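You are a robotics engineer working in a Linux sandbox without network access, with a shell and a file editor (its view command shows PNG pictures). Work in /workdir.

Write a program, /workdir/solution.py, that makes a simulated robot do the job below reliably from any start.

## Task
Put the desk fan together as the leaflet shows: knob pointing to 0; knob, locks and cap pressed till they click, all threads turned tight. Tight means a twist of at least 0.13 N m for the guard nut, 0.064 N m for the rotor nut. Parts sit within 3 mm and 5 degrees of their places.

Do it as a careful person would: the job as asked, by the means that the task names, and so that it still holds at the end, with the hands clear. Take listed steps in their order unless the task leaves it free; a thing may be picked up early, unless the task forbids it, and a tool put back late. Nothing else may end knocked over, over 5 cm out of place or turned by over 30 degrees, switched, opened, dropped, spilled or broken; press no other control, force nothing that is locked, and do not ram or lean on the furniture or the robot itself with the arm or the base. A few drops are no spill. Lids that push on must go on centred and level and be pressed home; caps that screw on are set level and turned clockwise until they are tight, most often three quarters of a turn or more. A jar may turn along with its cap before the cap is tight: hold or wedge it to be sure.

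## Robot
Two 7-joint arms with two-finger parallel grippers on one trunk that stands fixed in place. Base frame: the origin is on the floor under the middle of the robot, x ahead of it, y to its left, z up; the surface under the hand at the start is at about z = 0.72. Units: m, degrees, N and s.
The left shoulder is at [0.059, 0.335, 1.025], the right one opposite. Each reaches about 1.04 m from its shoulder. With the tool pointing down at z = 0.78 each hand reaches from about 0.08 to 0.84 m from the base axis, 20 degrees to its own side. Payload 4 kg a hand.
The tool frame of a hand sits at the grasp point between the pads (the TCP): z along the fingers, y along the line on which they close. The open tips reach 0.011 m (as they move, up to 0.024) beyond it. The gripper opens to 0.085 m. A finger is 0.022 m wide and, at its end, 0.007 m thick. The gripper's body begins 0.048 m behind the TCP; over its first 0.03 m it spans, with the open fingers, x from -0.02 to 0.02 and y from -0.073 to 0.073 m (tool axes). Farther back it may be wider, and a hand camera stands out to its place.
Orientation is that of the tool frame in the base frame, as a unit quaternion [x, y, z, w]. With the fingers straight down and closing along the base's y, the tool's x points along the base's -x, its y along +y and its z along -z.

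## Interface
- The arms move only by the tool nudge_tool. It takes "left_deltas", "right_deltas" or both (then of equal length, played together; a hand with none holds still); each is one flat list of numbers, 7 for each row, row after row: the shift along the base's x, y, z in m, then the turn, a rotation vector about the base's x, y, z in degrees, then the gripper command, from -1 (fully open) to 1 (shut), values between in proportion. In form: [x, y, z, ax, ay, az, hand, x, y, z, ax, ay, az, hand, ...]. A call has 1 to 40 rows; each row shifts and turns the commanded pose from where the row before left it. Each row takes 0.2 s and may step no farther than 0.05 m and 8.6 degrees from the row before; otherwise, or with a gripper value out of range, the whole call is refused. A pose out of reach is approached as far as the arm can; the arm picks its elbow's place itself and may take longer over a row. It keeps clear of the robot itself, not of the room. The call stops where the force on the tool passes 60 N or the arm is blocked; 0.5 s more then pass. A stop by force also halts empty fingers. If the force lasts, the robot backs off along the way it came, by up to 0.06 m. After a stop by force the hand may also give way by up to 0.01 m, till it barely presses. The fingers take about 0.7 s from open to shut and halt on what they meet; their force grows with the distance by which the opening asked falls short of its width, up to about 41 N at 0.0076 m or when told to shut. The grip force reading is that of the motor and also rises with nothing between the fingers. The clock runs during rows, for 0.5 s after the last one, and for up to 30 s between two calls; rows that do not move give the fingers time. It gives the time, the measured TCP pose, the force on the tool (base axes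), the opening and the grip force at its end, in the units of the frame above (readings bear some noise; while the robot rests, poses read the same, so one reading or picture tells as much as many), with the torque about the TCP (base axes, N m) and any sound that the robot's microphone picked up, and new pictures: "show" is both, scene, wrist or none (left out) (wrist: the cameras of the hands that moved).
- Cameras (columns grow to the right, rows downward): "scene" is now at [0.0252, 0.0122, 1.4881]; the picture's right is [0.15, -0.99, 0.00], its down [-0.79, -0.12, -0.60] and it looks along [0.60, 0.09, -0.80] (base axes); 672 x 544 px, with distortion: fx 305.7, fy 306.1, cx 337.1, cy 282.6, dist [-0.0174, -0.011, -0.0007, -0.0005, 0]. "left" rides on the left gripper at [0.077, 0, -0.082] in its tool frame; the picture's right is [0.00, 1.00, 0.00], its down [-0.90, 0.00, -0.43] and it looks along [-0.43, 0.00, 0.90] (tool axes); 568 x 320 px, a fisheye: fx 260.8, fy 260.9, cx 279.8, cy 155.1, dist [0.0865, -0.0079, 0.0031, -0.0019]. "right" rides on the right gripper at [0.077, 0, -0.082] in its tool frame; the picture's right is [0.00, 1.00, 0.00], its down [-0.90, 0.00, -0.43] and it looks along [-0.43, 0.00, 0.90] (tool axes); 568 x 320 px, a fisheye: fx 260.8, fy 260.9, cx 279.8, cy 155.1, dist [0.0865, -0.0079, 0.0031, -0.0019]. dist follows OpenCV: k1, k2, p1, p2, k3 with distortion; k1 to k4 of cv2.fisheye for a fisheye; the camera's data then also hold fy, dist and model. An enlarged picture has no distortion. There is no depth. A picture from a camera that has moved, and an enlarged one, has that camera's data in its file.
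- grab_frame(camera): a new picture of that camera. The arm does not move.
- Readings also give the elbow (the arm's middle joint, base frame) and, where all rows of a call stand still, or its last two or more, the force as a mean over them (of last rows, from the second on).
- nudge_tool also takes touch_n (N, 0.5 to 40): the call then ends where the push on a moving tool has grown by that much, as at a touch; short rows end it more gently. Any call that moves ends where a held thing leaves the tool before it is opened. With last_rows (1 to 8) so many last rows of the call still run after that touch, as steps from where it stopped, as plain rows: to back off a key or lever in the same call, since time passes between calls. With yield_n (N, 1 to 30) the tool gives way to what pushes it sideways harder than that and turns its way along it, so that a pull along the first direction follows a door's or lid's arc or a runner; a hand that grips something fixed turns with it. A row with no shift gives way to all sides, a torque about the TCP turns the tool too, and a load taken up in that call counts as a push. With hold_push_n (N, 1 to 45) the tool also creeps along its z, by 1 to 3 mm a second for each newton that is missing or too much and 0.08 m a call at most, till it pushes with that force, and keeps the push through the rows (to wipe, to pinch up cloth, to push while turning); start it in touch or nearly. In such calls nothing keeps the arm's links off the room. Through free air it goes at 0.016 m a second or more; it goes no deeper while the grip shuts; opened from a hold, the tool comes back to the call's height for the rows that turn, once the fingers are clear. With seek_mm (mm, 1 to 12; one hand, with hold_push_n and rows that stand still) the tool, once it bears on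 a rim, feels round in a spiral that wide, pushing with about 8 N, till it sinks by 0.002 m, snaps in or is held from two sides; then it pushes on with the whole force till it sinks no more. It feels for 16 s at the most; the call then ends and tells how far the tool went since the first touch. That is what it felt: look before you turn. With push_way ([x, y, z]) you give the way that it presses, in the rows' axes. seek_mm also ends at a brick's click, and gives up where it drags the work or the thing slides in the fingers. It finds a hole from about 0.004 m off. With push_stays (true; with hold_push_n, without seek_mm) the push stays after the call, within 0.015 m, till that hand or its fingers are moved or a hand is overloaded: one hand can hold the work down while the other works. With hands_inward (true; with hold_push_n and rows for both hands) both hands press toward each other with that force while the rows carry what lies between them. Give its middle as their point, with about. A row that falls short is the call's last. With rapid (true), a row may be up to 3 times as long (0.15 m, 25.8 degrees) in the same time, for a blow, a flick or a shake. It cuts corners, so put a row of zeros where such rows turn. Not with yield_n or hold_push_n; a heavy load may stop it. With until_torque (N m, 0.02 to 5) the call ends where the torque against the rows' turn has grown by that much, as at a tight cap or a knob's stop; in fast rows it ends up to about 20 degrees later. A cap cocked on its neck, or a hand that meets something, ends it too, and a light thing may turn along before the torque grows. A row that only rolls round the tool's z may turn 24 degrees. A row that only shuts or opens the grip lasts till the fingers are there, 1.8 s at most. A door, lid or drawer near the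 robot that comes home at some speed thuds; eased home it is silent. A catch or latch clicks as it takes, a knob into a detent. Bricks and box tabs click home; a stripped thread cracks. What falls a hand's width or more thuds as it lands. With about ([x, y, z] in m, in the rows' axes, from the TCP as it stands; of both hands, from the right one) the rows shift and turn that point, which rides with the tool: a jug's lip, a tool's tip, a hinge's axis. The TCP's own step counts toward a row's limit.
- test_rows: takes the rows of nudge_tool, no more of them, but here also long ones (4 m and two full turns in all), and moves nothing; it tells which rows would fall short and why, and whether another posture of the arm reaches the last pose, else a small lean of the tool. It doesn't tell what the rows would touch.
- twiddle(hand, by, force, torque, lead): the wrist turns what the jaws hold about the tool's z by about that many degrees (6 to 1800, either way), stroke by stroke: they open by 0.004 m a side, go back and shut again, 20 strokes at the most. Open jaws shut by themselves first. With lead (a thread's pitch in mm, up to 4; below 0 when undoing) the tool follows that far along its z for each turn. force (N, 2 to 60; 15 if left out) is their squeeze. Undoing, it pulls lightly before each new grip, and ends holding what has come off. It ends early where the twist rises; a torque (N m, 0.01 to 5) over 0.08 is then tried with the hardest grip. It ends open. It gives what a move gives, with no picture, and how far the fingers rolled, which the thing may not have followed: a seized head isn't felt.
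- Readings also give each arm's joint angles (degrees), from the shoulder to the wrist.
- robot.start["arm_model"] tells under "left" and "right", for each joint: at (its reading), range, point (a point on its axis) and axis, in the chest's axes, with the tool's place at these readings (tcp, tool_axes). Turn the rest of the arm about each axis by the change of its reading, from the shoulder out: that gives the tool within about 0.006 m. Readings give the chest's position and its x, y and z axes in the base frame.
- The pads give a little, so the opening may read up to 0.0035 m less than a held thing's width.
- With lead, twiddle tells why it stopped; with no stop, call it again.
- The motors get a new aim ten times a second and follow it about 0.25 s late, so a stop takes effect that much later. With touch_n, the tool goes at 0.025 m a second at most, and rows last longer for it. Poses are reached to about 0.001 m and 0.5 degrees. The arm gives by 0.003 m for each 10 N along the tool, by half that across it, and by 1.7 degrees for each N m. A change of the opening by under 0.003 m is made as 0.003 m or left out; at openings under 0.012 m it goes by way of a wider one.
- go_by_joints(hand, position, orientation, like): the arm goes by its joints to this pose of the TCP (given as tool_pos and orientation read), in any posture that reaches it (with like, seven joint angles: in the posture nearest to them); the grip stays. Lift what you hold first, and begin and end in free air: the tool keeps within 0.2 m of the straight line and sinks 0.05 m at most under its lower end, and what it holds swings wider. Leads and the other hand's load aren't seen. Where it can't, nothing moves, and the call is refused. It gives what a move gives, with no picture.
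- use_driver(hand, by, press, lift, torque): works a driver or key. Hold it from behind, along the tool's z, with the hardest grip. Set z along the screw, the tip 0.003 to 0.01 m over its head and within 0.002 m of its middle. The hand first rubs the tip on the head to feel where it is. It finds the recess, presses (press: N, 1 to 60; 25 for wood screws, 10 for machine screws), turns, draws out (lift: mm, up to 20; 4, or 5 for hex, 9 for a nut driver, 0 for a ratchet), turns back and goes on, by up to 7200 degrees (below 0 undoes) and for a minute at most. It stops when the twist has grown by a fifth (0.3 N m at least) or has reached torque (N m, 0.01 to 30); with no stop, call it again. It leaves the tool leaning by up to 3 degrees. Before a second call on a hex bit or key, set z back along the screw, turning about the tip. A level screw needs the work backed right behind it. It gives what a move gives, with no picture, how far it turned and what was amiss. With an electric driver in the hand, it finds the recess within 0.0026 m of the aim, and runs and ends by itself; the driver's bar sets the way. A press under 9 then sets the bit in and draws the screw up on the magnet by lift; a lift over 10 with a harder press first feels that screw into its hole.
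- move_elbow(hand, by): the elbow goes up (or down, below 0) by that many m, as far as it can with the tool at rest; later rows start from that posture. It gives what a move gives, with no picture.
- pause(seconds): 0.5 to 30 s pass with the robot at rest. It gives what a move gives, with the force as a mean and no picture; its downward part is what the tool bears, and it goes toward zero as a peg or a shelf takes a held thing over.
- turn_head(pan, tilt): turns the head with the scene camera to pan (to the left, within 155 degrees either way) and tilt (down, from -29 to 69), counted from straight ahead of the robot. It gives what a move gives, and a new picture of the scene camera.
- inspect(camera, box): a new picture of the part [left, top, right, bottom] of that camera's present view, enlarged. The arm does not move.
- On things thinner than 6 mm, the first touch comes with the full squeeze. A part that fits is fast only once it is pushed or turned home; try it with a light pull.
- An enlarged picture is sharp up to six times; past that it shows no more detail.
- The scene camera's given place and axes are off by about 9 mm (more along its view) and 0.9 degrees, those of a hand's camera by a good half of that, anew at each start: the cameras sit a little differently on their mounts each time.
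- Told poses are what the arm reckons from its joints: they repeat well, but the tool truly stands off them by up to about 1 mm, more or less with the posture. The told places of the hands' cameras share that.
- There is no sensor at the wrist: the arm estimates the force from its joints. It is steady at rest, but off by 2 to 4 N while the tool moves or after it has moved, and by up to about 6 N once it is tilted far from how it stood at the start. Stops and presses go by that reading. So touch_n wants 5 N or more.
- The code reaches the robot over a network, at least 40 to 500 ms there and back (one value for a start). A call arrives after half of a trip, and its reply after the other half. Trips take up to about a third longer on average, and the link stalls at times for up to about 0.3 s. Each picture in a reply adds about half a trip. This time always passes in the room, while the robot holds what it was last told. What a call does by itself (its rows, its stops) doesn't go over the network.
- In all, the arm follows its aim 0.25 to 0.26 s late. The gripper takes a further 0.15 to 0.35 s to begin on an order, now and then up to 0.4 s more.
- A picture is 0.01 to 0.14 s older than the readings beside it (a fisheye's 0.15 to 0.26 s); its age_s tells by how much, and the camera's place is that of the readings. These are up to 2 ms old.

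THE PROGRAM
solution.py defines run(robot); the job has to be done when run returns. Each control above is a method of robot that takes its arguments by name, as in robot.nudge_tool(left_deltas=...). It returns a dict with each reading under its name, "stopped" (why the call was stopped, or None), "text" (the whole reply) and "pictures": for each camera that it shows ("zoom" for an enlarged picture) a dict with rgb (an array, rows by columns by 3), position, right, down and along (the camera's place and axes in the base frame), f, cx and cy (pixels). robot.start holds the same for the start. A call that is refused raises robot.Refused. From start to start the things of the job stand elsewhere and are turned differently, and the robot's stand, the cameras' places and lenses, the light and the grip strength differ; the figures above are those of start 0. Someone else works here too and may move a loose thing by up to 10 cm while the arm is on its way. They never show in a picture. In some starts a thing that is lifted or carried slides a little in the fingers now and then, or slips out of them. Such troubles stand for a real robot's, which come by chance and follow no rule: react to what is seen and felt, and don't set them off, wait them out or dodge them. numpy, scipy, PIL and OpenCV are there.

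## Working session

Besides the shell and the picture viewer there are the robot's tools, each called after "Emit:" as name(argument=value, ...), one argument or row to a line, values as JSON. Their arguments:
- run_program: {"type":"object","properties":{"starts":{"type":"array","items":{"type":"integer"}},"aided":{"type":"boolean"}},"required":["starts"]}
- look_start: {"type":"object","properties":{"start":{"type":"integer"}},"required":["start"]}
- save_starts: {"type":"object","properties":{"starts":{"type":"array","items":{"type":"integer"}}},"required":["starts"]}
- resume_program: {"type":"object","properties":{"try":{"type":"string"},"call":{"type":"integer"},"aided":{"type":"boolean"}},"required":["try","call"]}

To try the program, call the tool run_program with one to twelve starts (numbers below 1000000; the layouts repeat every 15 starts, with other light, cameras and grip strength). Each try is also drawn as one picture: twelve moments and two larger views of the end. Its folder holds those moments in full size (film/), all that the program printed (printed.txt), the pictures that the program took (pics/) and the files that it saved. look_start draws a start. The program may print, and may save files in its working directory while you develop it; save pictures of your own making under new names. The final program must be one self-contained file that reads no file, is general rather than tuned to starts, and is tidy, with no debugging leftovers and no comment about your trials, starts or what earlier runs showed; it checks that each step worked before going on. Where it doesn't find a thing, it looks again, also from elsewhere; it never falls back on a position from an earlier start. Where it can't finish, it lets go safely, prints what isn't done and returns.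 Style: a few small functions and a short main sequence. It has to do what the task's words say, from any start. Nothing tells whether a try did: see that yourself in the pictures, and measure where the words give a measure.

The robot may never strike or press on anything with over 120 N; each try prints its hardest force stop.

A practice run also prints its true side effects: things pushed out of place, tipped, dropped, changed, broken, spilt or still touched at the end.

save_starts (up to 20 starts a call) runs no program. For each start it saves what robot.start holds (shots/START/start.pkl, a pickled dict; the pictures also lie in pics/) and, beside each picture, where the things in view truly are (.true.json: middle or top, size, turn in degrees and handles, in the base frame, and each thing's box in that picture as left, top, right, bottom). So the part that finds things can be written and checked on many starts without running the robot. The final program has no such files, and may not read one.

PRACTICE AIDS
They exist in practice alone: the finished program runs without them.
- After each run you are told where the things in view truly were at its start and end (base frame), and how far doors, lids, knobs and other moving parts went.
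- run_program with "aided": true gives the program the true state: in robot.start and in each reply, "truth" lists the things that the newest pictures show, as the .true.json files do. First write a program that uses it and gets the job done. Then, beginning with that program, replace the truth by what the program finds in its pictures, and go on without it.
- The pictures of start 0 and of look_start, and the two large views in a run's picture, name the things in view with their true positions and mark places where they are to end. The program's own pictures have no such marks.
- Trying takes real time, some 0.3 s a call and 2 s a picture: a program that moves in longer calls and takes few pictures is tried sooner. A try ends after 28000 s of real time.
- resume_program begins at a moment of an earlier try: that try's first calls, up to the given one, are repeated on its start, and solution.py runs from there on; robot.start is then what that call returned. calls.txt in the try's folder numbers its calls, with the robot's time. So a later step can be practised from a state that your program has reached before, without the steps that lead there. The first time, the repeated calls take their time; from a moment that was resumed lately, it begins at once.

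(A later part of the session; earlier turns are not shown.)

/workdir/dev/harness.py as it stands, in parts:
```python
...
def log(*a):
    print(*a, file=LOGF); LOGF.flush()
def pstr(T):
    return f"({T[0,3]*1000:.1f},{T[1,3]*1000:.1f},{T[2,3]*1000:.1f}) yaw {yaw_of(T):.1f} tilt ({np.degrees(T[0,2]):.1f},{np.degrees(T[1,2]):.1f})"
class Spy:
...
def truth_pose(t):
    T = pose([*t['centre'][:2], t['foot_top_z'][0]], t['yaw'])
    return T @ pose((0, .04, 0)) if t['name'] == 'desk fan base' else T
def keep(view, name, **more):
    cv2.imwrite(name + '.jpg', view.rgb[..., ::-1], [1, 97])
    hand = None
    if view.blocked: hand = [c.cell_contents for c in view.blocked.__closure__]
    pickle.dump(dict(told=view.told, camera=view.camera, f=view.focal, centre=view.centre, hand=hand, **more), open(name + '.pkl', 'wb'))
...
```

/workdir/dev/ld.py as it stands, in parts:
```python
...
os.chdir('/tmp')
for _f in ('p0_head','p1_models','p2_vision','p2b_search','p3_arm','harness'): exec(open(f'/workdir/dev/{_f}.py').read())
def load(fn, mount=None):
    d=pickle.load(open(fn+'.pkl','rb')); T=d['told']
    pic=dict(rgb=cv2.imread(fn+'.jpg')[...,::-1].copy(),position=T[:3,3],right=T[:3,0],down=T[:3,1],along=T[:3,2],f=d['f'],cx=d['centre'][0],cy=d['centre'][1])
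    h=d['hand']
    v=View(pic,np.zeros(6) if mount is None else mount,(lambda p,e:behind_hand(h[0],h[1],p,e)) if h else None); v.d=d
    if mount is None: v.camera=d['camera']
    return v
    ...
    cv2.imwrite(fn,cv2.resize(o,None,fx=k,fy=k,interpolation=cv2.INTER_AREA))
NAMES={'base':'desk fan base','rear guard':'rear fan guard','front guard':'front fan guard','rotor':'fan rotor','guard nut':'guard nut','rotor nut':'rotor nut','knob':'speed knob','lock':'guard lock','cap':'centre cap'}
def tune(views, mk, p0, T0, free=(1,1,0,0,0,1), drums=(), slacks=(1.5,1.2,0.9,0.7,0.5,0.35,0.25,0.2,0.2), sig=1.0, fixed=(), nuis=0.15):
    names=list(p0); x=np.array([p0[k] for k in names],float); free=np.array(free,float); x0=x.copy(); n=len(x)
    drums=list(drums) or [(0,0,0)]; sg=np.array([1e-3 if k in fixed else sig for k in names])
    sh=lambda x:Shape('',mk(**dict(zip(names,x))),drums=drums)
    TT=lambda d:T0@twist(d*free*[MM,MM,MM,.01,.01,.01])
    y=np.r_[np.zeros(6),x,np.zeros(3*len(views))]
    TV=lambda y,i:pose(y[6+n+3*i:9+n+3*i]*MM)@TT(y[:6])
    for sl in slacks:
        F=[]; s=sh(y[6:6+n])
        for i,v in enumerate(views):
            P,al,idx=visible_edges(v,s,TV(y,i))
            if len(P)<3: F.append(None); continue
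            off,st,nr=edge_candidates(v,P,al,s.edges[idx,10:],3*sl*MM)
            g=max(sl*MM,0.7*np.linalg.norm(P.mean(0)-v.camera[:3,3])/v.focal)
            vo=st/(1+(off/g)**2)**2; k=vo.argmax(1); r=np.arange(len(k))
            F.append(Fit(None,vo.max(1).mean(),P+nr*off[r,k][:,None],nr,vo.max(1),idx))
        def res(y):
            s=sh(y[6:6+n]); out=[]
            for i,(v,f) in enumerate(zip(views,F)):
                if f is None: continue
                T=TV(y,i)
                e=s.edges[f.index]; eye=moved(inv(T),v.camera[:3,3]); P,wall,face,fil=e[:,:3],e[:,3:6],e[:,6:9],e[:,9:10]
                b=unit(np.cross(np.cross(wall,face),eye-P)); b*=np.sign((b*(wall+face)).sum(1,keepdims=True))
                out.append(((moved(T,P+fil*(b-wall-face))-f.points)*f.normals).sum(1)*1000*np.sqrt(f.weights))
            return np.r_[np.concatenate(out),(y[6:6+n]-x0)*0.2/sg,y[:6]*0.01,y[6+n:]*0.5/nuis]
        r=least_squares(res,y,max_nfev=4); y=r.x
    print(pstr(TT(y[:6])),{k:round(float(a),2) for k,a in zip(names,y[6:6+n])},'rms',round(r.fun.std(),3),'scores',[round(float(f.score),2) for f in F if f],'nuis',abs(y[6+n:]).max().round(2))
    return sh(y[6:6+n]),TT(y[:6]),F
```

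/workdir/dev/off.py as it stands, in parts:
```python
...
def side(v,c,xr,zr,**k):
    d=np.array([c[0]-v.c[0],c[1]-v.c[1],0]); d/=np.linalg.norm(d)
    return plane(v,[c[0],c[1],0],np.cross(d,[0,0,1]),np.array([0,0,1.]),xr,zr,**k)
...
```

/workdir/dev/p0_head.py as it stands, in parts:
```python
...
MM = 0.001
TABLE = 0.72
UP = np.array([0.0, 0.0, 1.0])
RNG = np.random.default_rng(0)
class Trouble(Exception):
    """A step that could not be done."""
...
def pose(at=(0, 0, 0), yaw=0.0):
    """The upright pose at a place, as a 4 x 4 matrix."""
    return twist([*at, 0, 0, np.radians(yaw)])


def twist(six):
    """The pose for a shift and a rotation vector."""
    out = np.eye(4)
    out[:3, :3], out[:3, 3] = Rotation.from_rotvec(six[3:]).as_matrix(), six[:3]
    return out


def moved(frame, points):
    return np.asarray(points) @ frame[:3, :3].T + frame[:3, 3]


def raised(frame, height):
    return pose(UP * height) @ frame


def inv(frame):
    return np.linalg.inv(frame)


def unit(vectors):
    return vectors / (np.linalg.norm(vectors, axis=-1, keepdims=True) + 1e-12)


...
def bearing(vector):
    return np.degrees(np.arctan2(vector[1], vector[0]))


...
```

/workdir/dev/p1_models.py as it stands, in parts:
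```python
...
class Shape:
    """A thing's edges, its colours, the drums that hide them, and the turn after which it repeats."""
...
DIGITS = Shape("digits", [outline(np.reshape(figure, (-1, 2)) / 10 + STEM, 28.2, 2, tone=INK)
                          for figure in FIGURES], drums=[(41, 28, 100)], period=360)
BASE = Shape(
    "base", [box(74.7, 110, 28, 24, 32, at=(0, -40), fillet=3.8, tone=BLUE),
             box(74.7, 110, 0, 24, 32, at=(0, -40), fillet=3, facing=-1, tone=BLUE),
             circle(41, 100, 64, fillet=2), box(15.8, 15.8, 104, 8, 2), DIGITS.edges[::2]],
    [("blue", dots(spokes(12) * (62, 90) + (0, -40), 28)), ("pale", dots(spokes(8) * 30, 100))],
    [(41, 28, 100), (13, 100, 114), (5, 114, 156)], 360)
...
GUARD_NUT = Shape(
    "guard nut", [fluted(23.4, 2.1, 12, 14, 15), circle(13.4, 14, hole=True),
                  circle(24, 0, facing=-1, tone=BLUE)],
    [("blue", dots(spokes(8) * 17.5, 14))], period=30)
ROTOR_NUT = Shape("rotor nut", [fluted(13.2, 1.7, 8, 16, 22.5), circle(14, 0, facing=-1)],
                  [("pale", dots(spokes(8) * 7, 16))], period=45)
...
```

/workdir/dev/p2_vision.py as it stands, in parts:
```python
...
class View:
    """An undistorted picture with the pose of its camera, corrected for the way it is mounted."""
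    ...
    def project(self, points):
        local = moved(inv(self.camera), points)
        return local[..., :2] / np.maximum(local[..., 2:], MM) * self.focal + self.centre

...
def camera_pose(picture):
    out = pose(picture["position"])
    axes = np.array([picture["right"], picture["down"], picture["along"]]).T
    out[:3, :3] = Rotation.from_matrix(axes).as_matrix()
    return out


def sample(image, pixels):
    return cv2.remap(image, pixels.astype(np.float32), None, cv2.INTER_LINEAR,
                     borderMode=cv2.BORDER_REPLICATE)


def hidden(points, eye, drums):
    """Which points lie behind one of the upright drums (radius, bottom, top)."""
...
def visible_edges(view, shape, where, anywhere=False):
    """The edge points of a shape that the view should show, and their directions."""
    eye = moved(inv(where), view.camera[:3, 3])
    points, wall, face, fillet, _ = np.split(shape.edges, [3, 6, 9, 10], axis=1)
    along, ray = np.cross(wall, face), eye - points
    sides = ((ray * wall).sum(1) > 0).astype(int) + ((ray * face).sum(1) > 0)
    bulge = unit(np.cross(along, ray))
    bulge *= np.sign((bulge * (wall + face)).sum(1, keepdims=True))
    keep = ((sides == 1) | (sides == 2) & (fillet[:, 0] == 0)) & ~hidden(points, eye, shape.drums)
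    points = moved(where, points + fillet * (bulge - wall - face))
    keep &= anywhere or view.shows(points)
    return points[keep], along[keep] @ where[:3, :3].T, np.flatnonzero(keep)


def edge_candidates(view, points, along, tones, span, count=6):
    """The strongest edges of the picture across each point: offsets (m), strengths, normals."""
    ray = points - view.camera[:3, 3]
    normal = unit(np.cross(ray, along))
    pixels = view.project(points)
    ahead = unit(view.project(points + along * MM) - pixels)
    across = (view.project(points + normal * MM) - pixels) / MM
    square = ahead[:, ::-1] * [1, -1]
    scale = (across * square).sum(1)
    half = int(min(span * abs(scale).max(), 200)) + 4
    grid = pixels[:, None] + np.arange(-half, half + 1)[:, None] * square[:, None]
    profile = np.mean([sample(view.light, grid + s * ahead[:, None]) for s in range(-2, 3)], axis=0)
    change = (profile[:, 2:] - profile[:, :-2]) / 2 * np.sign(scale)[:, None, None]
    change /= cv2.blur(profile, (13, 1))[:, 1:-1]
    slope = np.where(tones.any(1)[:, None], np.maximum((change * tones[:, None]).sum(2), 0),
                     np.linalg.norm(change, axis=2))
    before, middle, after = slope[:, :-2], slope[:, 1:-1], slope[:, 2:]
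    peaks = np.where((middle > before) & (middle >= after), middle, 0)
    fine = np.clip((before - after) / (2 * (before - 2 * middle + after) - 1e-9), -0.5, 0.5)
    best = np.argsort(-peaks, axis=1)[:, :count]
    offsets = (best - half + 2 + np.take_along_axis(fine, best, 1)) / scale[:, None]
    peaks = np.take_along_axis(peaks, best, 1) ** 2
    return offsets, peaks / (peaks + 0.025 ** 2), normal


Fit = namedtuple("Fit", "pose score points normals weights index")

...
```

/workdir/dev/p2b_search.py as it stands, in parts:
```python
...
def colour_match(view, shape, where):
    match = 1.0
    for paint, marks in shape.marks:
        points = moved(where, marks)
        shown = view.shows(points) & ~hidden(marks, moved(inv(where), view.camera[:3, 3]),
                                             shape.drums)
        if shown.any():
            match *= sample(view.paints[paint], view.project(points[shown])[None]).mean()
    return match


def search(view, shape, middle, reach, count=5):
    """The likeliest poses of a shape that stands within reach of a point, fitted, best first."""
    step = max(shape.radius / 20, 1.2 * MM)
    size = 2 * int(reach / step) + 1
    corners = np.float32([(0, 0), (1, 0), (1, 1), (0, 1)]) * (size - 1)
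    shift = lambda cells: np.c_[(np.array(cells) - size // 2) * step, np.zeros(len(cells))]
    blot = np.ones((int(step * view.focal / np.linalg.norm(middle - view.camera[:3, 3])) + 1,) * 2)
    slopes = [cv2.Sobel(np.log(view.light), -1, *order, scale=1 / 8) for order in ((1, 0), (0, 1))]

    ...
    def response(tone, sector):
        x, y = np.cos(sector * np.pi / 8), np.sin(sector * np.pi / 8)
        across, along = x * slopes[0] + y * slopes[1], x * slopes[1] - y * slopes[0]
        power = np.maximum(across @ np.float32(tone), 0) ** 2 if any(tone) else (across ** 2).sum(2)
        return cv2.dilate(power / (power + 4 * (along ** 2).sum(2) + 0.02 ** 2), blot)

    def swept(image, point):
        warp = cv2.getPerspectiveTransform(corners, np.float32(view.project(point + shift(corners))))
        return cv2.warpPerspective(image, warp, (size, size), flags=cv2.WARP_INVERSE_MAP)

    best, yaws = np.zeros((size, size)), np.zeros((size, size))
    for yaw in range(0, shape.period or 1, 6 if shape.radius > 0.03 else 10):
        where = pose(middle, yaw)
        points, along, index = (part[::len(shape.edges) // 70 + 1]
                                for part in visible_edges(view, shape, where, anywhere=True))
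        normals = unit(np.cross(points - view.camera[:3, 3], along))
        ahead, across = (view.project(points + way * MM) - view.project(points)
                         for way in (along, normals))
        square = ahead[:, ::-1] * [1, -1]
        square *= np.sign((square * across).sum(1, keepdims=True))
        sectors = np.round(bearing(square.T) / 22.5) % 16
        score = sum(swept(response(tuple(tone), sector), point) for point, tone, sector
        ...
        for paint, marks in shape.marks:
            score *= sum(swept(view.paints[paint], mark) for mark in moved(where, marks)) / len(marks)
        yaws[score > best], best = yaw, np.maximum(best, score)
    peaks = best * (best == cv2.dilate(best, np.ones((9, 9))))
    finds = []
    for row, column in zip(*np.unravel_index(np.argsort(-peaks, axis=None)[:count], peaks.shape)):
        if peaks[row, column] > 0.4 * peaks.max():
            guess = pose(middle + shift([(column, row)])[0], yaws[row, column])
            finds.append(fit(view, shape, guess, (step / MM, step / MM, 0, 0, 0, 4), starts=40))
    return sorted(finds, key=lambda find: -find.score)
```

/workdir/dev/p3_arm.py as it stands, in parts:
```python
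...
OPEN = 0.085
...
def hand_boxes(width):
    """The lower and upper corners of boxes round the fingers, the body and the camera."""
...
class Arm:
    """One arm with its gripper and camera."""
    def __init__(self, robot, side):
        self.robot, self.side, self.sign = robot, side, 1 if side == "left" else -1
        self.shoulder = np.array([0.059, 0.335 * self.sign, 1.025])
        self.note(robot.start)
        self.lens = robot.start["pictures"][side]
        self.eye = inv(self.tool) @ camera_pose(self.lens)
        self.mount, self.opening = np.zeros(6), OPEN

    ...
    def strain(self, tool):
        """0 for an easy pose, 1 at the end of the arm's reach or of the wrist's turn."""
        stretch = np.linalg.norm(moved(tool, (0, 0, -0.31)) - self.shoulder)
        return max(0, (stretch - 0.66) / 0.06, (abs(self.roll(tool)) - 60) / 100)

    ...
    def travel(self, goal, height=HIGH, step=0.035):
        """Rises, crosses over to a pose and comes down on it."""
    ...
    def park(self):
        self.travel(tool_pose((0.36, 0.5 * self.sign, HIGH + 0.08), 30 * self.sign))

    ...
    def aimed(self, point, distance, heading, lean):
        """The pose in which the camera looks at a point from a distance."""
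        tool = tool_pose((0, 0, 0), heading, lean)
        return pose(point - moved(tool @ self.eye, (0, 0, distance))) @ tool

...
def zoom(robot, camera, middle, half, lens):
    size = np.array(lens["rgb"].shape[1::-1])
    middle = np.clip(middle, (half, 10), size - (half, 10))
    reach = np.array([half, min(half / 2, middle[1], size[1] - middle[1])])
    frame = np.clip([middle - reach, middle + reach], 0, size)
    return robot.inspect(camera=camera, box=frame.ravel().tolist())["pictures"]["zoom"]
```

View /tmp/a.png

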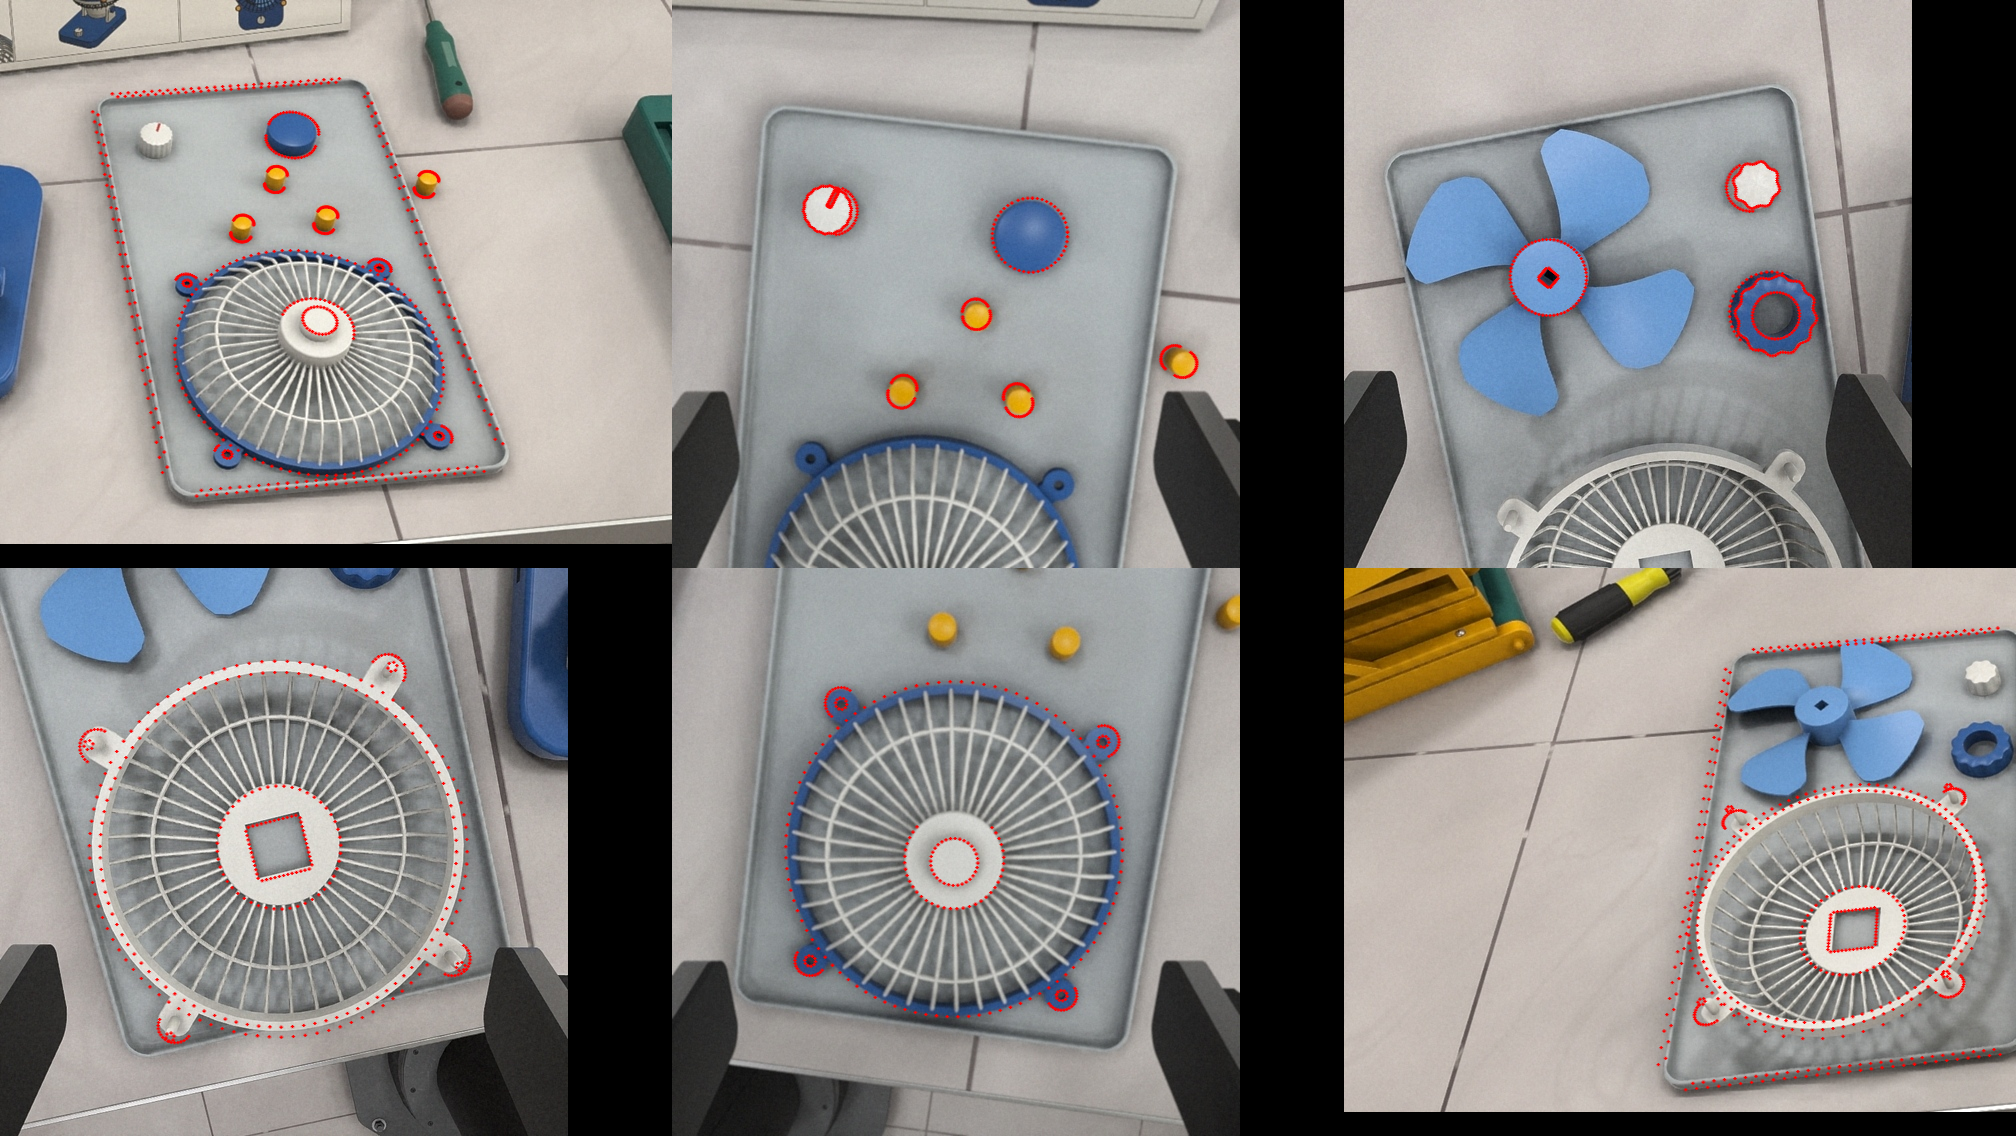

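```bash
cd /workdir/dev; python3 - <<'E'
s=open('p2_vision.py').read()
i=s.index('Fit = namedtuple')
s=s[:i]+'''Fit = namedtuple("Fit", "pose score points normals weights")


def fit(views, shape, guess, spread, about=None, starts=120):
    """The pose near a guess at which a shape's edges lie best on those of some pictures.

    spread: how far off the guess may be, in mm and degrees along the axes of the frame `about`.
    """
    about = guess if about is None else about
    spread = np.r_[np.multiply(spread[:3], MM), np.radians(spread[3:])]
    grain = max(np.linalg.norm(guess[:3, 3] - views[0].camera[:3, 3]) / views[0].focal, 0.25 * MM)
    state, where = np.zeros(6), guess
    for share, count in ((1, starts), (0.25, starts // 4), (0, 1)):
        span = share * np.linalg.norm(spread * [1, 1, 0.7, *[shape.radius / 2] * 3]) * 0.7 + 2 * grain
        seen = [edge_candidates(view, shape, where, 3 * span) for view in views]
        points, normals, offsets, strengths = map(np.concatenate, zip(*seen))
        if len(points) < 10:
            return Fit(guess, 0.0, points, normals, np.zeros(len(points)))
        jacobian = np.c_[normals @ about[:3, :3],
                         np.cross(points - about[:3, 3], normals) @ about[:3, :3]] * spread
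        steps = RNG.normal(size=(count, 6)) * share * (np.arange(count) > 0)[:, None]
        for slack in np.r_[np.geomspace(span / 2, grain, 7), grain, grain]:
            misses = offsets - (steps @ jacobian.T)[..., None]
            votes = strengths / (1 + (misses / slack / 1.5) ** 2) ** 2
            weight, miss = votes.max(2), np.take_along_axis(misses, votes.argmax(2)[..., None], 2)
            pull = (weight[..., None] * jacobian).swapaxes(1, 2) / (3 * slack) ** 2
            steps += np.linalg.solve(pull @ jacobian + np.eye(6),
                                     pull @ miss - (state + steps)[..., None])[..., 0]
        best = np.argmax(weight.mean(1) - 0.004 * ((state + steps) ** 2).sum(1))
        state = state + steps[best]
        where = about @ twist(state * spread) @ inv(about) @ guess
    score = weight.mean() * np.mean([colour_match(view, shape, where) for view in views])
    return Fit(where, score, points + normals * (jacobian @ steps[0])[:, None], normals, weight[0])
'''
i=s.index('def edge_candidates'); j=s.index('Fit = namedtuple')
s=s[:i]+'''def edge_candidates(view, shape, where, span, count=6):
    """The visible edge points, their normals, and the picture's edges near: offsets, strengths."""
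    points, along, tones = visible_edges(view, shape, where)
    normals, square, scale = across_edges(view, points, along)
    if not len(points):
        return points, normals, np.zeros((0, count)), np.zeros((0, count))
    half = int(min(span * scale.max(), 200)) + 5
    grid = view.project(points)[:, None] + np.arange(-half, half + 1)[:, None] * square[:, None]
    ahead = square[:, None, ::-1] * [1, -1]
    profile = np.mean([sample(view.light, grid + s * ahead) for s in range(-2, 3)], axis=0)
    change = (profile[:, 2:] - profile[:, :-2]) / 2 / cv2.blur(profile, (13, 1))[:, 1:-1]
    slope = np.where(tones.any(1)[:, None], np.maximum((change * tones[:, None]).sum(2), 0),
                     np.linalg.norm(change, axis=2))
    before, middle, after = slope[:, :-2], slope[:, 1:-1], slope[:, 2:]
    peaks = np.where((middle > before) & (middle >= after), middle, 0)
    fine = np.clip((before - after) / (2 * (before - 2 * middle + after) - 1e-9), -0.5, 0.5)
    best = np.argsort(-peaks, axis=1)[:, :count]
    offsets = (best - half + 2 + np.take_along_axis(fine, best, 1)) / scale[:, None]
    peaks = np.take_along_axis(peaks, best, 1) ** 2
    return points, normals, offsets, peaks / (peaks + 0.025 ** 2)


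'''+s[j:]
s=s.replace('''    points, wall, face, fillet, _ =''','''    points, wall, face, fillet, tones =''').replace("np.flatnonzero(keep)\n",'''tones[keep]


def across_edges(view, points, along):
    """The directions across edges, in space and in the picture, and the pixels in a metre there."""
    normals = unit(np.cross(points - view.camera[:3, 3], along))
    ahead, across = (view.project(points + way * MM) - view.project(points)
                     for way in (along, normals))
    square = unit(ahead)[:, ::-1] * [1, -1]
    scale = (across * square).sum(1) / MM
    return normals, square * np.sign(scale)[:, None], abs(scale)
''').replace("should show, and their directions.","should show, their directions and colours.")
open('p2_vision.py','w').write(s)
s=open('p2b_search.py').read()
i=s.index("        points, along, index = (part"); j=s.index("        for paint, marks in shape.marks:\n            score")
s=s[:i]+'''        points, along, tones = (part[::len(shape.edges) // 70 + 1]
                                for part in visible_edges(view, shape, where, anywhere=True))
        sectors = np.round(bearing(across_edges(view, points, along)[1].T) / 22.5) % 16
        score = sum(swept(response(tuple(tone), sector), point)
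                    for point, tone, sector in zip(points, tones, sectors)) / len(points)
'''+s[j:]
s=s.replace("fit(view, shape, guess, (step / MM, step / MM, 0, 0, 0, 4), starts=40)","fit([view], shape, guess, (step / MM, step / MM, doubt, 0, 0, 4), starts=40)").replace("reach, count=5):","reach, count=5, doubt=1):")
open('p2b_search.py','w').write(s)
s=open('harness.py').read()
s=s.replace("cv2.imwrite(name + '.jpg', view.rgb[..., ::-1], [1, 97])","cv2.imwrite(name + '.png', view.rgb[..., ::-1])")
open('harness.py','w').write(s)
s=open('ld.py').read()
s=s.replace("cv2.imread(fn+'.jpg')","cv2.imread(fn+('.png' if os.path.exists(fn+'.png') else '.jpg'))")
i=s.index("            P,al,idx=visible_edges"); j=s.index("        def res(y)")
s=s[:i]+'''            s2=Shape('',[s.edges.copy()],drums=drums); s2.edges[:,10]=np.arange(len(s.edges)); idx=visible_edges(v,s2,TV(y,i))[2][:,0].astype(int)
            if len(idx)<3: F.append(None); continue
            P,nr,off,st=edge_candidates(v,s,TV(y,i),3*sl*MM)
            g=max(sl*MM,1.0*np.linalg.norm(P.mean(0)-v.camera[:3,3])/v.focal)
            vo=st/(1+(off/g)**2)**2; k=vo.argmax(1); r=np.arange(len(k))
            F.append(TF(vo.max(1).mean(),P+nr*off[r,k][:,None],nr,vo.max(1),idx))
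'''+s[j:]+"TF=namedtuple('TF','score points normals weights index')\n"
open('ld.py','w').write(s)
E
cat > p4_calib.py <<'E'


# ---------------------------------------------------------------- calibration

def solve_mount(sightings, base):
    """The camera's mount and the base's pose that best explain the base as it was seen."""
    def misses(values):
        mount, where = twist(values[:6]), base @ twist([*values[6:8], 0, 0, 0, values[8]])
        out = [values[:6] / np.repeat([0.006, 0.01], 3)]
        for view, seen in sightings:
            back = view.camera @ inv(view.told @ mount) @ where @ inv(seen.pose)
            gaps = ((moved(back, seen.points) - seen.points) * seen.normals).sum(1)
            out.append(gaps * np.sqrt(seen.weights / seen.weights.sum()) / (0.15 * MM))
        return np.concatenate(out)

    values = least_squares(misses, np.zeros(9), x_scale=MM).x
    return values[:6], base @ twist([*values[6:8], 0, 0, 0, values[8]])


def calibrate(arm, base):
    """Finds how a hand's camera is mounted, from the digits on the base seen from many sides."""
    sightings = []
    for roll, lean, distance in ((0, 25, 0.36), (-50, 30, 0.26), (-100, 10, 0.36), (-150, 0, 0.27),
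                                 (-60, 0, 0.27), (0, 45, 0.26), (0, 0, 0.38), (0, 20, 0.26),
                                 (60, 0, 0.27), (150, 0, 0.27), (100, 10, 0.36), (50, 30, 0.26)):
        spot = moved(base, (0.012, -0.11, 0.028))
        goal = arm.aimed(spot, distance, bearing(spot - arm.shoulder) + roll, lean)
        goal = raised(goal, max(TABLE + 0.19 - goal[2, 3], 0))
        eye = moved(inv(base) @ goal @ arm.eye, (0, 0, 0))
        if arm.strain(goal) > 1 or hidden(DIGITS.edges[:, :3], eye, BASE.drums).any():
            continue
        arm.travel(goal, TABLE + 0.19)
        view = arm.view(spot, 0.075)
        rough = max(search(view, BASE, base[:3, 3], 0.03, 2, 5) * (len(sightings) < 2)
                    + [fit([view], BASE, base, (5, 5, 5, 0.5, 0.5, 1))], key=lambda seen: seen.score)
        seen = fit([view], DIGITS, rough.pose, (1, 1, 3, 0.5, 0.5, 1), rough.pose @ pose((0, -0.11, 0.028)))
        log('cal', arm.side, roll, lean, pstr(rough.pose), round(rough.score, 2), pstr(seen.pose), round(seen.score, 2)); keep(view, f'cal_{arm.side}_{len(sightings)}')  #DBG
        if seen.score > 0.5:
            sightings.append((view, seen))
            arm.mount, base = solve_mount(sightings, base)
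    if len(sightings) < 4:
        raise Trouble(f"the {arm.side} camera does not see the base")
    log('mount', arm.side, arm.mount * 1000, pstr(base))  #DBG
    return base
E
cat > e7.py <<'E'
def run(robot):
    robot = Spy(robot)
    L, R = Arm(robot, 'left'), Arm(robot, 'right')
    for a in (L, R): a.park()
    lens = robot.grab_frame(camera='scene')['pictures']['scene']
    tr = robot.truth
    p = np.array([0.6, 0.02, TABLE]); raw = View(lens)
    v = View(zoom(robot, 'scene', raw.project(p), lens['f'] * 0.27 / np.linalg.norm(p - lens['position']), lens))
    base = search(v, BASE, p, 0.26, doubt=10)[0].pose; base[2, 3] = TABLE
    P = {n: truth_pose([t for t in tr if t['name'] == n][0]) for n in set(t['name'] for t in tr)}
    for a, names in ((L, ('rear fan guard', 'fan rotor', 'guard nut', 'rotor nut', 'desk fan base')), (R, ('front fan guard', 'speed knob', 'centre cap', 'guard lock', 'desk fan base'))):
        b = calibrate(a, base)
        print(a.side, a.mount * 1000, pstr(b), pstr(P['desk fan base']))
        pickle.dump((a.mount, b, P), open(a.side + '_cal.pkl', 'wb'))
        for n in names:
            big = n.endswith('guard')
            c = P[n][:3, 3] + UP * (0.11 if 'base' in n else 0.02 if big else 0.01)
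            for k, (roll, lean) in enumerate(((-150, -15), (-80, -5), (-40, 25), (0, 22), (0, 55), (50, 50), (80, -5), (150, -15))):
                g = a.aimed(c, 0.26 if big else 0.22 if 'rotor' in n or 'base' in n else 0.19, bearing(c - a.shoulder) + roll, lean)
                g = raised(g, max(0, (0.92 if 'base' in n else 0.83) - g[2, 3]))
                cloud = np.vstack([moved(b, [(0, 0, z) for z in (0.1, .13, .156)]), moved(b, BASE.edges[:, :3])])
                loc = moved(inv(g), cloud)[:, None]; bx = hand_boxes(OPEN)
                if a.strain(g) > 1 or np.maximum(bx[:, 0] - loc, loc - bx[:, 1]).max(2).min() < 0.02 or moved(g, (0.105, 0, -0.09))[0] > 0.79: continue
                a.travel(g, 0.93)
                keep(a.view(c, 0.125 if big else 0.09 if n == 'fan rotor' else 0.06 if 'base' in n else 0.035), f"{n.replace(' ', '_')}_{a.side[0]}{k}")
        a.park()
E
./mk.sh p0_head.py p1_models.py p2_vision.py p2b_search.py p3_arm.py p4_calib.py harness.py e7.py; sed -i "s/'p3_arm','harness'/'p3_arm','p4_calib','harness'/" ld.py; python3 -c "exec(open('/workdir/dev/ld.py').read())
v=load('/workdir/runs/010_start39/tile1'); print([(pstr(f.pose),f.score) for f in search(v,BASE,np.array([.6,.02,TABLE]),.26,doubt=10)])"
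```

```text
[('(587.6,23.0,713.5) yaw -102.6 tilt (0.0,0.0)', np.float64(0.34050929719605855)), ('(551.3,113.5,714.0) yaw -12.9 tilt (0.0,0.0)', np.float64(0.10834186903303837))]
```

Emit:
run_program(
  starts=[39,18],
  aided=true,
)

```text
start 39: the program crashed; ended at 13 s after 4 calls; force stops 0; side effects: none; picture: runs/011_start39/film.png
truly, at the start (base frame, m): desk fan base middle [0.562, 0.027, 0.798], turned -102.0 degrees; rear fan guard middle [0.43, 0.267, 0.753], turned -89.0 degrees; fan rotor middle [0.627, 0.306, 0.737], turned -44.0 degrees; front fan guard middle [0.457, -0.264, 0.748], turned -93.0 degrees; speed knob middle [0.682, -0.232, 0.732], turned -93.0 degrees; guard nut middle [0.584, 0.182, 0.731], turned -89.0 degrees; rotor nut middle [0.659, 0.184, 0.732], turned -89.0 degrees; guard lock middle [0.609, -0.192, 0.731], turned -93.0 degrees; guard lock middle [0.583, -0.269, 0.731], turned -81.0 degrees; guard lock middle [0.661, -0.268, 0.731], turned 65.0 degrees; guard lock middle [0.586, -0.222, 0.731], turned -170.0 degrees; centre cap middle [0.706, -0.358, 0.73], turned -144.0 degrees; guard draining tray middle [0.545, -0.269, 0.726], turned -93.0 degrees; rotor draining tray middle [0.518, 0.269, 0.726], turned -89.0 degrees
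truly, at the end (base frame, m): desk fan base middle [0.562, 0.027, 0.798], turned -102.0 degrees; rear fan guard middle [0.43, 0.267, 0.753], turned -89.0 degrees; fan rotor middle [0.627, 0.306, 0.737], turned -44.0 degrees; front fan guard middle [0.457, -0.264, 0.748], turned -93.0 degrees; speed knob middle [0.682, -0.232, 0.732], turned -93.0 degrees; guard nut middle [0.584, 0.182, 0.731], turned -89.0 degrees; rotor nut middle [0.659, 0.184, 0.732], turned -89.0 degrees; guard lock middle [0.609, -0.192, 0.731], turned -93.0 degrees; guard lock middle [0.583, -0.269, 0.731], turned -81.0 degrees; guard lock middle [0.661, -0.268, 0.731], turned 65.0 degrees; guard lock middle [0.586, -0.222, 0.731], turned -170.0 degrees; centre cap middle [0.706, -0.358, 0.73], turned -144.0 degrees; right pink door pivot pin middle [0.608, 0.699, 0.866], slid to -0.0 (shut 0.0, open 0.008); rotor draining tray middle [0.518, 0.269, 0.726], turned -89.0 degrees; guard draining tray middle [0.545, -0.269, 0.726], turned -93.0 degrees; cabinet top panel middle [0.434, -0.815, 0.74], turned -94.0 degrees
truly, parts that move: right pink door pivot pin slides from 0 (shut) to 8 (open) mm: -0 at the start, -0 to -0 on the way, -0 at the end
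Traceback (most recent call last):
  File "solution.py", line 621, in run
    P = {n: truth_pose([t for t in tr if t['name'] == n][0]) for n in set(t['name'] for t in tr)}
            ~~~~~~~~~~^^^^^^^^^^^^^^^^^^^^^^^^^^^^^^^^^^^^^^
  File "solution.py", line 597, in truth_pose
    T = pose([*t['centre'][:2], t['foot_top_z'][0]], t['yaw'])
                                ~^^^^^^^^^^^^^^
KeyError: 'foot_top_z'

start 18: the program crashed; ended at 12 s after 4 calls; force stops 0; side effects: none; picture: runs/011_start18/film.png
truly, at the start (base frame, m): desk fan base middle [0.603, 0.0, 0.798], turned 77.0 degrees; rear fan guard middle [0.493, 0.237, 0.753], turned -89.0 degrees; fan rotor middle [0.69, 0.277, 0.737], turned -44.0 degrees; front fan guard middle [0.502, -0.27, 0.748], turned -90.0 degrees; speed knob middle [0.728, -0.194, 0.732], turned -113.0 degrees; guard nut middle [0.648, 0.153, 0.731], turned -89.0 degrees; rotor nut middle [0.723, 0.154, 0.732], turned -89.0 degrees; guard lock middle [0.676, -0.285, 0.731], turned 146.0 degrees; guard lock middle [0.627, -0.246, 0.731], turned -69.0 degrees; guard lock middle [0.629, -0.315, 0.731], turned 8.0 degrees; guard lock middle [0.661, -0.409, 0.727], turned 107.0 degrees; centre cap middle [0.725, -0.31, 0.73], turned -90.0 degrees; guard draining tray middle [0.59, -0.27, 0.726], turned -90.0 degrees; rotor draining tray middle [0.581, 0.239, 0.726], turned -89.0 degrees; screwdriver middle [0.83, -0.469, 0.731], turned 84.0 degrees
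truly, at the end (base frame, m): desk fan base middle [0.603, 0.0, 0.798], turned 77.0 degrees; rear fan guard middle [0.493, 0.237, 0.753], turned -89.0 degrees; fan rotor middle [0.69, 0.277, 0.737], turned -44.0 degrees; front fan guard middle [0.502, -0.27, 0.748], turned -90.0 degrees; speed knob middle [0.728, -0.194, 0.732], turned -113.0 degrees; guard nut middle [0.648, 0.153, 0.731], turned -89.0 degrees; rotor nut middle [0.723, 0.154, 0.732], turned -89.0 degrees; guard lock middle [0.676, -0.285, 0.731], turned 146.0 degrees; guard lock middle [0.627, -0.246, 0.731], turned -69.0 degrees; guard lock middle [0.629, -0.315, 0.731], turned 8.0 degrees; guard lock middle [0.661, -0.409, 0.727], turned 107.0 degrees; centre cap middle [0.725, -0.31, 0.73], turned -90.0 degrees; right pink door pivot pin middle [0.658, 0.699, 0.866], slid to -0.0 (shut 0.0, open 0.008)
truly, parts that move: right pink door pivot pin slides from 0 (shut) to 8 (open) mm: -0 at the start, -0 to -0 on the way, -0 at the end
Traceback (most recent call last):
  File "solution.py", line 621, in run
    P = {n: truth_pose([t for t in tr if t['name'] == n][0]) for n in set(t['name'] for t in tr)}
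            ~~~~~~~~~~^^^^^^^^^^^^^^^^^^^^^^^^^^^^^^^^^^^^^^
  File "solution.py", line 597, in truth_pose
    T = pose([*t['centre'][:2], t['foot_top_z'][0]], t['yaw'])
                                ~^^^^^^^^^^^^^^
KeyError: 'foot_top_z'
```

```bash
cd /workdir/runs; grep -h -v '^  #' 011*/log.txt; ls 011_start39 | grep png | tr '\n' ' '
```

```text
film.png 
```

```bash
cd /workdir/dev; sed -i "s/for n in set(t\['name'\] for t in tr)}/for n in set(t['name'] for t in tr if 'foot_top_z' in t)}/" e7.py; cat > b.sh <<'E'
#!/bin/bash
cd /workdir/dev; cat p[0-9]*.py harness.py "$@" > /workdir/solution.py; cd /tmp; python3 -m pyflakes /workdir/solution.py 2>/dev/null | head; python3 -c "exec(open('/workdir/solution.py').read())"
E
chmod +x b.sh; ls p[0-9]*.py; ./b.sh e7.py
```

```text
p0_head.py
p1_models.py
p2_vision.py
p2b_search.py
p3_arm.py
p4_calib.py
```

Emit:
run_program(
  starts=[39,18],
  aided=true,
)

```text
start 39: the program ran to its end; ended at 641 s after 356 calls; force stops 0; side effects: none; picture: runs/012_start39/film.png
truly, at the start (base frame, m): desk fan base middle [0.562, 0.027, 0.798], turned -102.0 degrees; rear fan guard middle [0.43, 0.267, 0.753], turned -89.0 degrees; fan rotor middle [0.627, 0.306, 0.737], turned -44.0 degrees; front fan guard middle [0.457, -0.264, 0.748], turned -93.0 degrees; speed knob middle [0.682, -0.232, 0.732], turned -93.0 degrees; guard nut middle [0.584, 0.182, 0.731], turned -89.0 degrees; rotor nut middle [0.659, 0.184, 0.732], turned -89.0 degrees; guard lock middle [0.609, -0.192, 0.731], turned -93.0 degrees; guard lock middle [0.583, -0.269, 0.731], turned -81.0 degrees; guard lock middle [0.661, -0.268, 0.731], turned 65.0 degrees; guard lock middle [0.586, -0.222, 0.731], turned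 -170.0 degrees; centre cap middle [0.706, -0.358, 0.73], turned -144.0 degrees; guard draining tray middle [0.545, -0.269, 0.726], turned -93.0 degrees; rotor draining tray middle [0.518, 0.269, 0.726], turned -89.0 degrees
truly, at the end (base frame, m): desk fan base middle [0.562, 0.027, 0.798], turned -102.0 degrees; rear fan guard middle [0.415, 0.24, 0.753], turned -89.0 degrees; fan rotor middle [0.627, 0.306, 0.737], turned -44.0 degrees; front fan guard middle [0.457, -0.264, 0.748], turned -93.0 degrees; speed knob middle [0.682, -0.232, 0.732], turned -93.0 degrees; guard nut middle [0.584, 0.182, 0.731], turned -89.0 degrees; rotor nut middle [0.659, 0.184, 0.732], turned -89.0 degrees; guard lock middle [0.609, -0.192, 0.731], turned -93.0 degrees; guard lock middle [0.583, -0.269, 0.731], turned -81.0 degrees; guard lock middle [0.661, -0.268, 0.731], turned 65.0 degrees; guard lock middle [0.586, -0.222, 0.731], turned -170.0 degrees; centre cap middle [0.706, -0.358, 0.73], turned -144.0 degrees; rotor draining tray middle [0.518, 0.269, 0.726], turned -89.0 degrees; desk fan leaflet middle [0.866, -0.189, 0.853], turned -91.0 degrees; guard draining tray middle [0.545, -0.269, 0.726], turned -93.0 degrees
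truly, parts that move: right pink door pivot pin slides from 0 (shut) to 8 (open) mm: -0 at the start, -0 to -0 on the way, -0 at the end
left [-5.3876 -1.2228  0.116  -8.1568 10.292  22.1301] (601.3,16.9,720.0) yaw -103.5 tilt (0.0,0.0) (601.1,18.7,720.0) yaw -102.0 tilt (0.0,0.0)
right [ 6.012  -2.9631 -1.0173 -1.9607 -5.926  -7.1876] (600.2,18.5,720.0) yaw -102.8 tilt (0.0,0.0) (601.1,18.7,720.0) yaw -102.0 tilt (0.0,0.0)

start 18: the program ran to its end; ended at 692 s after 337 calls; force stops 0; side effects: none; picture: runs/012_start18/film.png
truly, at the start (base frame, m): desk fan base middle [0.603, 0.0, 0.798], turned 77.0 degrees; rear fan guard middle [0.493, 0.237, 0.753], turned -89.0 degrees; fan rotor middle [0.69, 0.277, 0.737], turned -44.0 degrees; front fan guard middle [0.502, -0.27, 0.748], turned -90.0 degrees; speed knob middle [0.728, -0.194, 0.732], turned -113.0 degrees; guard nut middle [0.648, 0.153, 0.731], turned -89.0 degrees; rotor nut middle [0.723, 0.154, 0.732], turned -89.0 degrees; guard lock middle [0.676, -0.285, 0.731], turned 146.0 degrees; guard lock middle [0.627, -0.246, 0.731], turned -69.0 degrees; guard lock middle [0.629, -0.315, 0.731], turned 8.0 degrees; guard lock middle [0.661, -0.409, 0.727], turned 107.0 degrees; centre cap middle [0.725, -0.31, 0.73], turned -90.0 degrees; guard draining tray middle [0.59, -0.27, 0.726], turned -90.0 degrees; rotor draining tray middle [0.581, 0.239, 0.726], turned -89.0 degrees; screwdriver middle [0.83, -0.469, 0.731], turned 84.0 degrees
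truly, at the end (base frame, m): desk fan base middle [0.603, 0.0, 0.798], turned 77.0 degrees; rear fan guard middle [0.493, 0.237, 0.753], turned -89.0 degrees; fan rotor middle [0.69, 0.277, 0.737], turned -44.0 degrees; front fan guard middle [0.502, -0.27, 0.748], turned -90.0 degrees; speed knob middle [0.728, -0.194, 0.732], turned -113.0 degrees; guard nut middle [0.648, 0.153, 0.731], turned -89.0 degrees; rotor nut middle [0.723, 0.154, 0.732], turned -89.0 degrees; guard lock middle [0.676, -0.285, 0.731], turned 146.0 degrees; guard lock middle [0.627, -0.246, 0.731], turned -69.0 degrees; guard lock middle [0.629, -0.315, 0.731], turned 8.0 degrees; guard lock middle [0.661, -0.409, 0.727], turned 107.0 degrees; centre cap middle [0.725, -0.31, 0.73], turned -90.0 degrees; right pink door pivot pin middle [0.658, 0.699, 0.866], slid to -0.0 (shut 0.0, open 0.008)
truly, parts that move: right pink door pivot pin slides from 0 (shut) to 8 (open) mm: -0 at the start, -0 to -0 on the way, -0 at the end; left pink door pivot pin slides from 0 (shut) to 8 (open) mm: -0 at the start, -0 to -0 on the way, -0 at the end; right orange cabinet door turns from 0 (shut) to 150 (open) degrees: 0 at the start, 0 to 0 on the way, 0 at the end
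left [  0.9816   4.3769  -2.9035  -2.3969   4.6994 -11.3004] (566.0,8.6,720.0) yaw 77.0 tilt (0.0,0.0) (564.0,9.0,720.0) yaw 77.0 tilt (0.0,0.0)
right [ 0.0752  1.0021 -3.0104  3.6245  6.6909 -3.2814] (566.0,10.3,720.0) yaw 77.0 tilt (0.0,0.0) (564.0,9.0,720.0) yaw 77.0 tilt (0.0,0.0)
```

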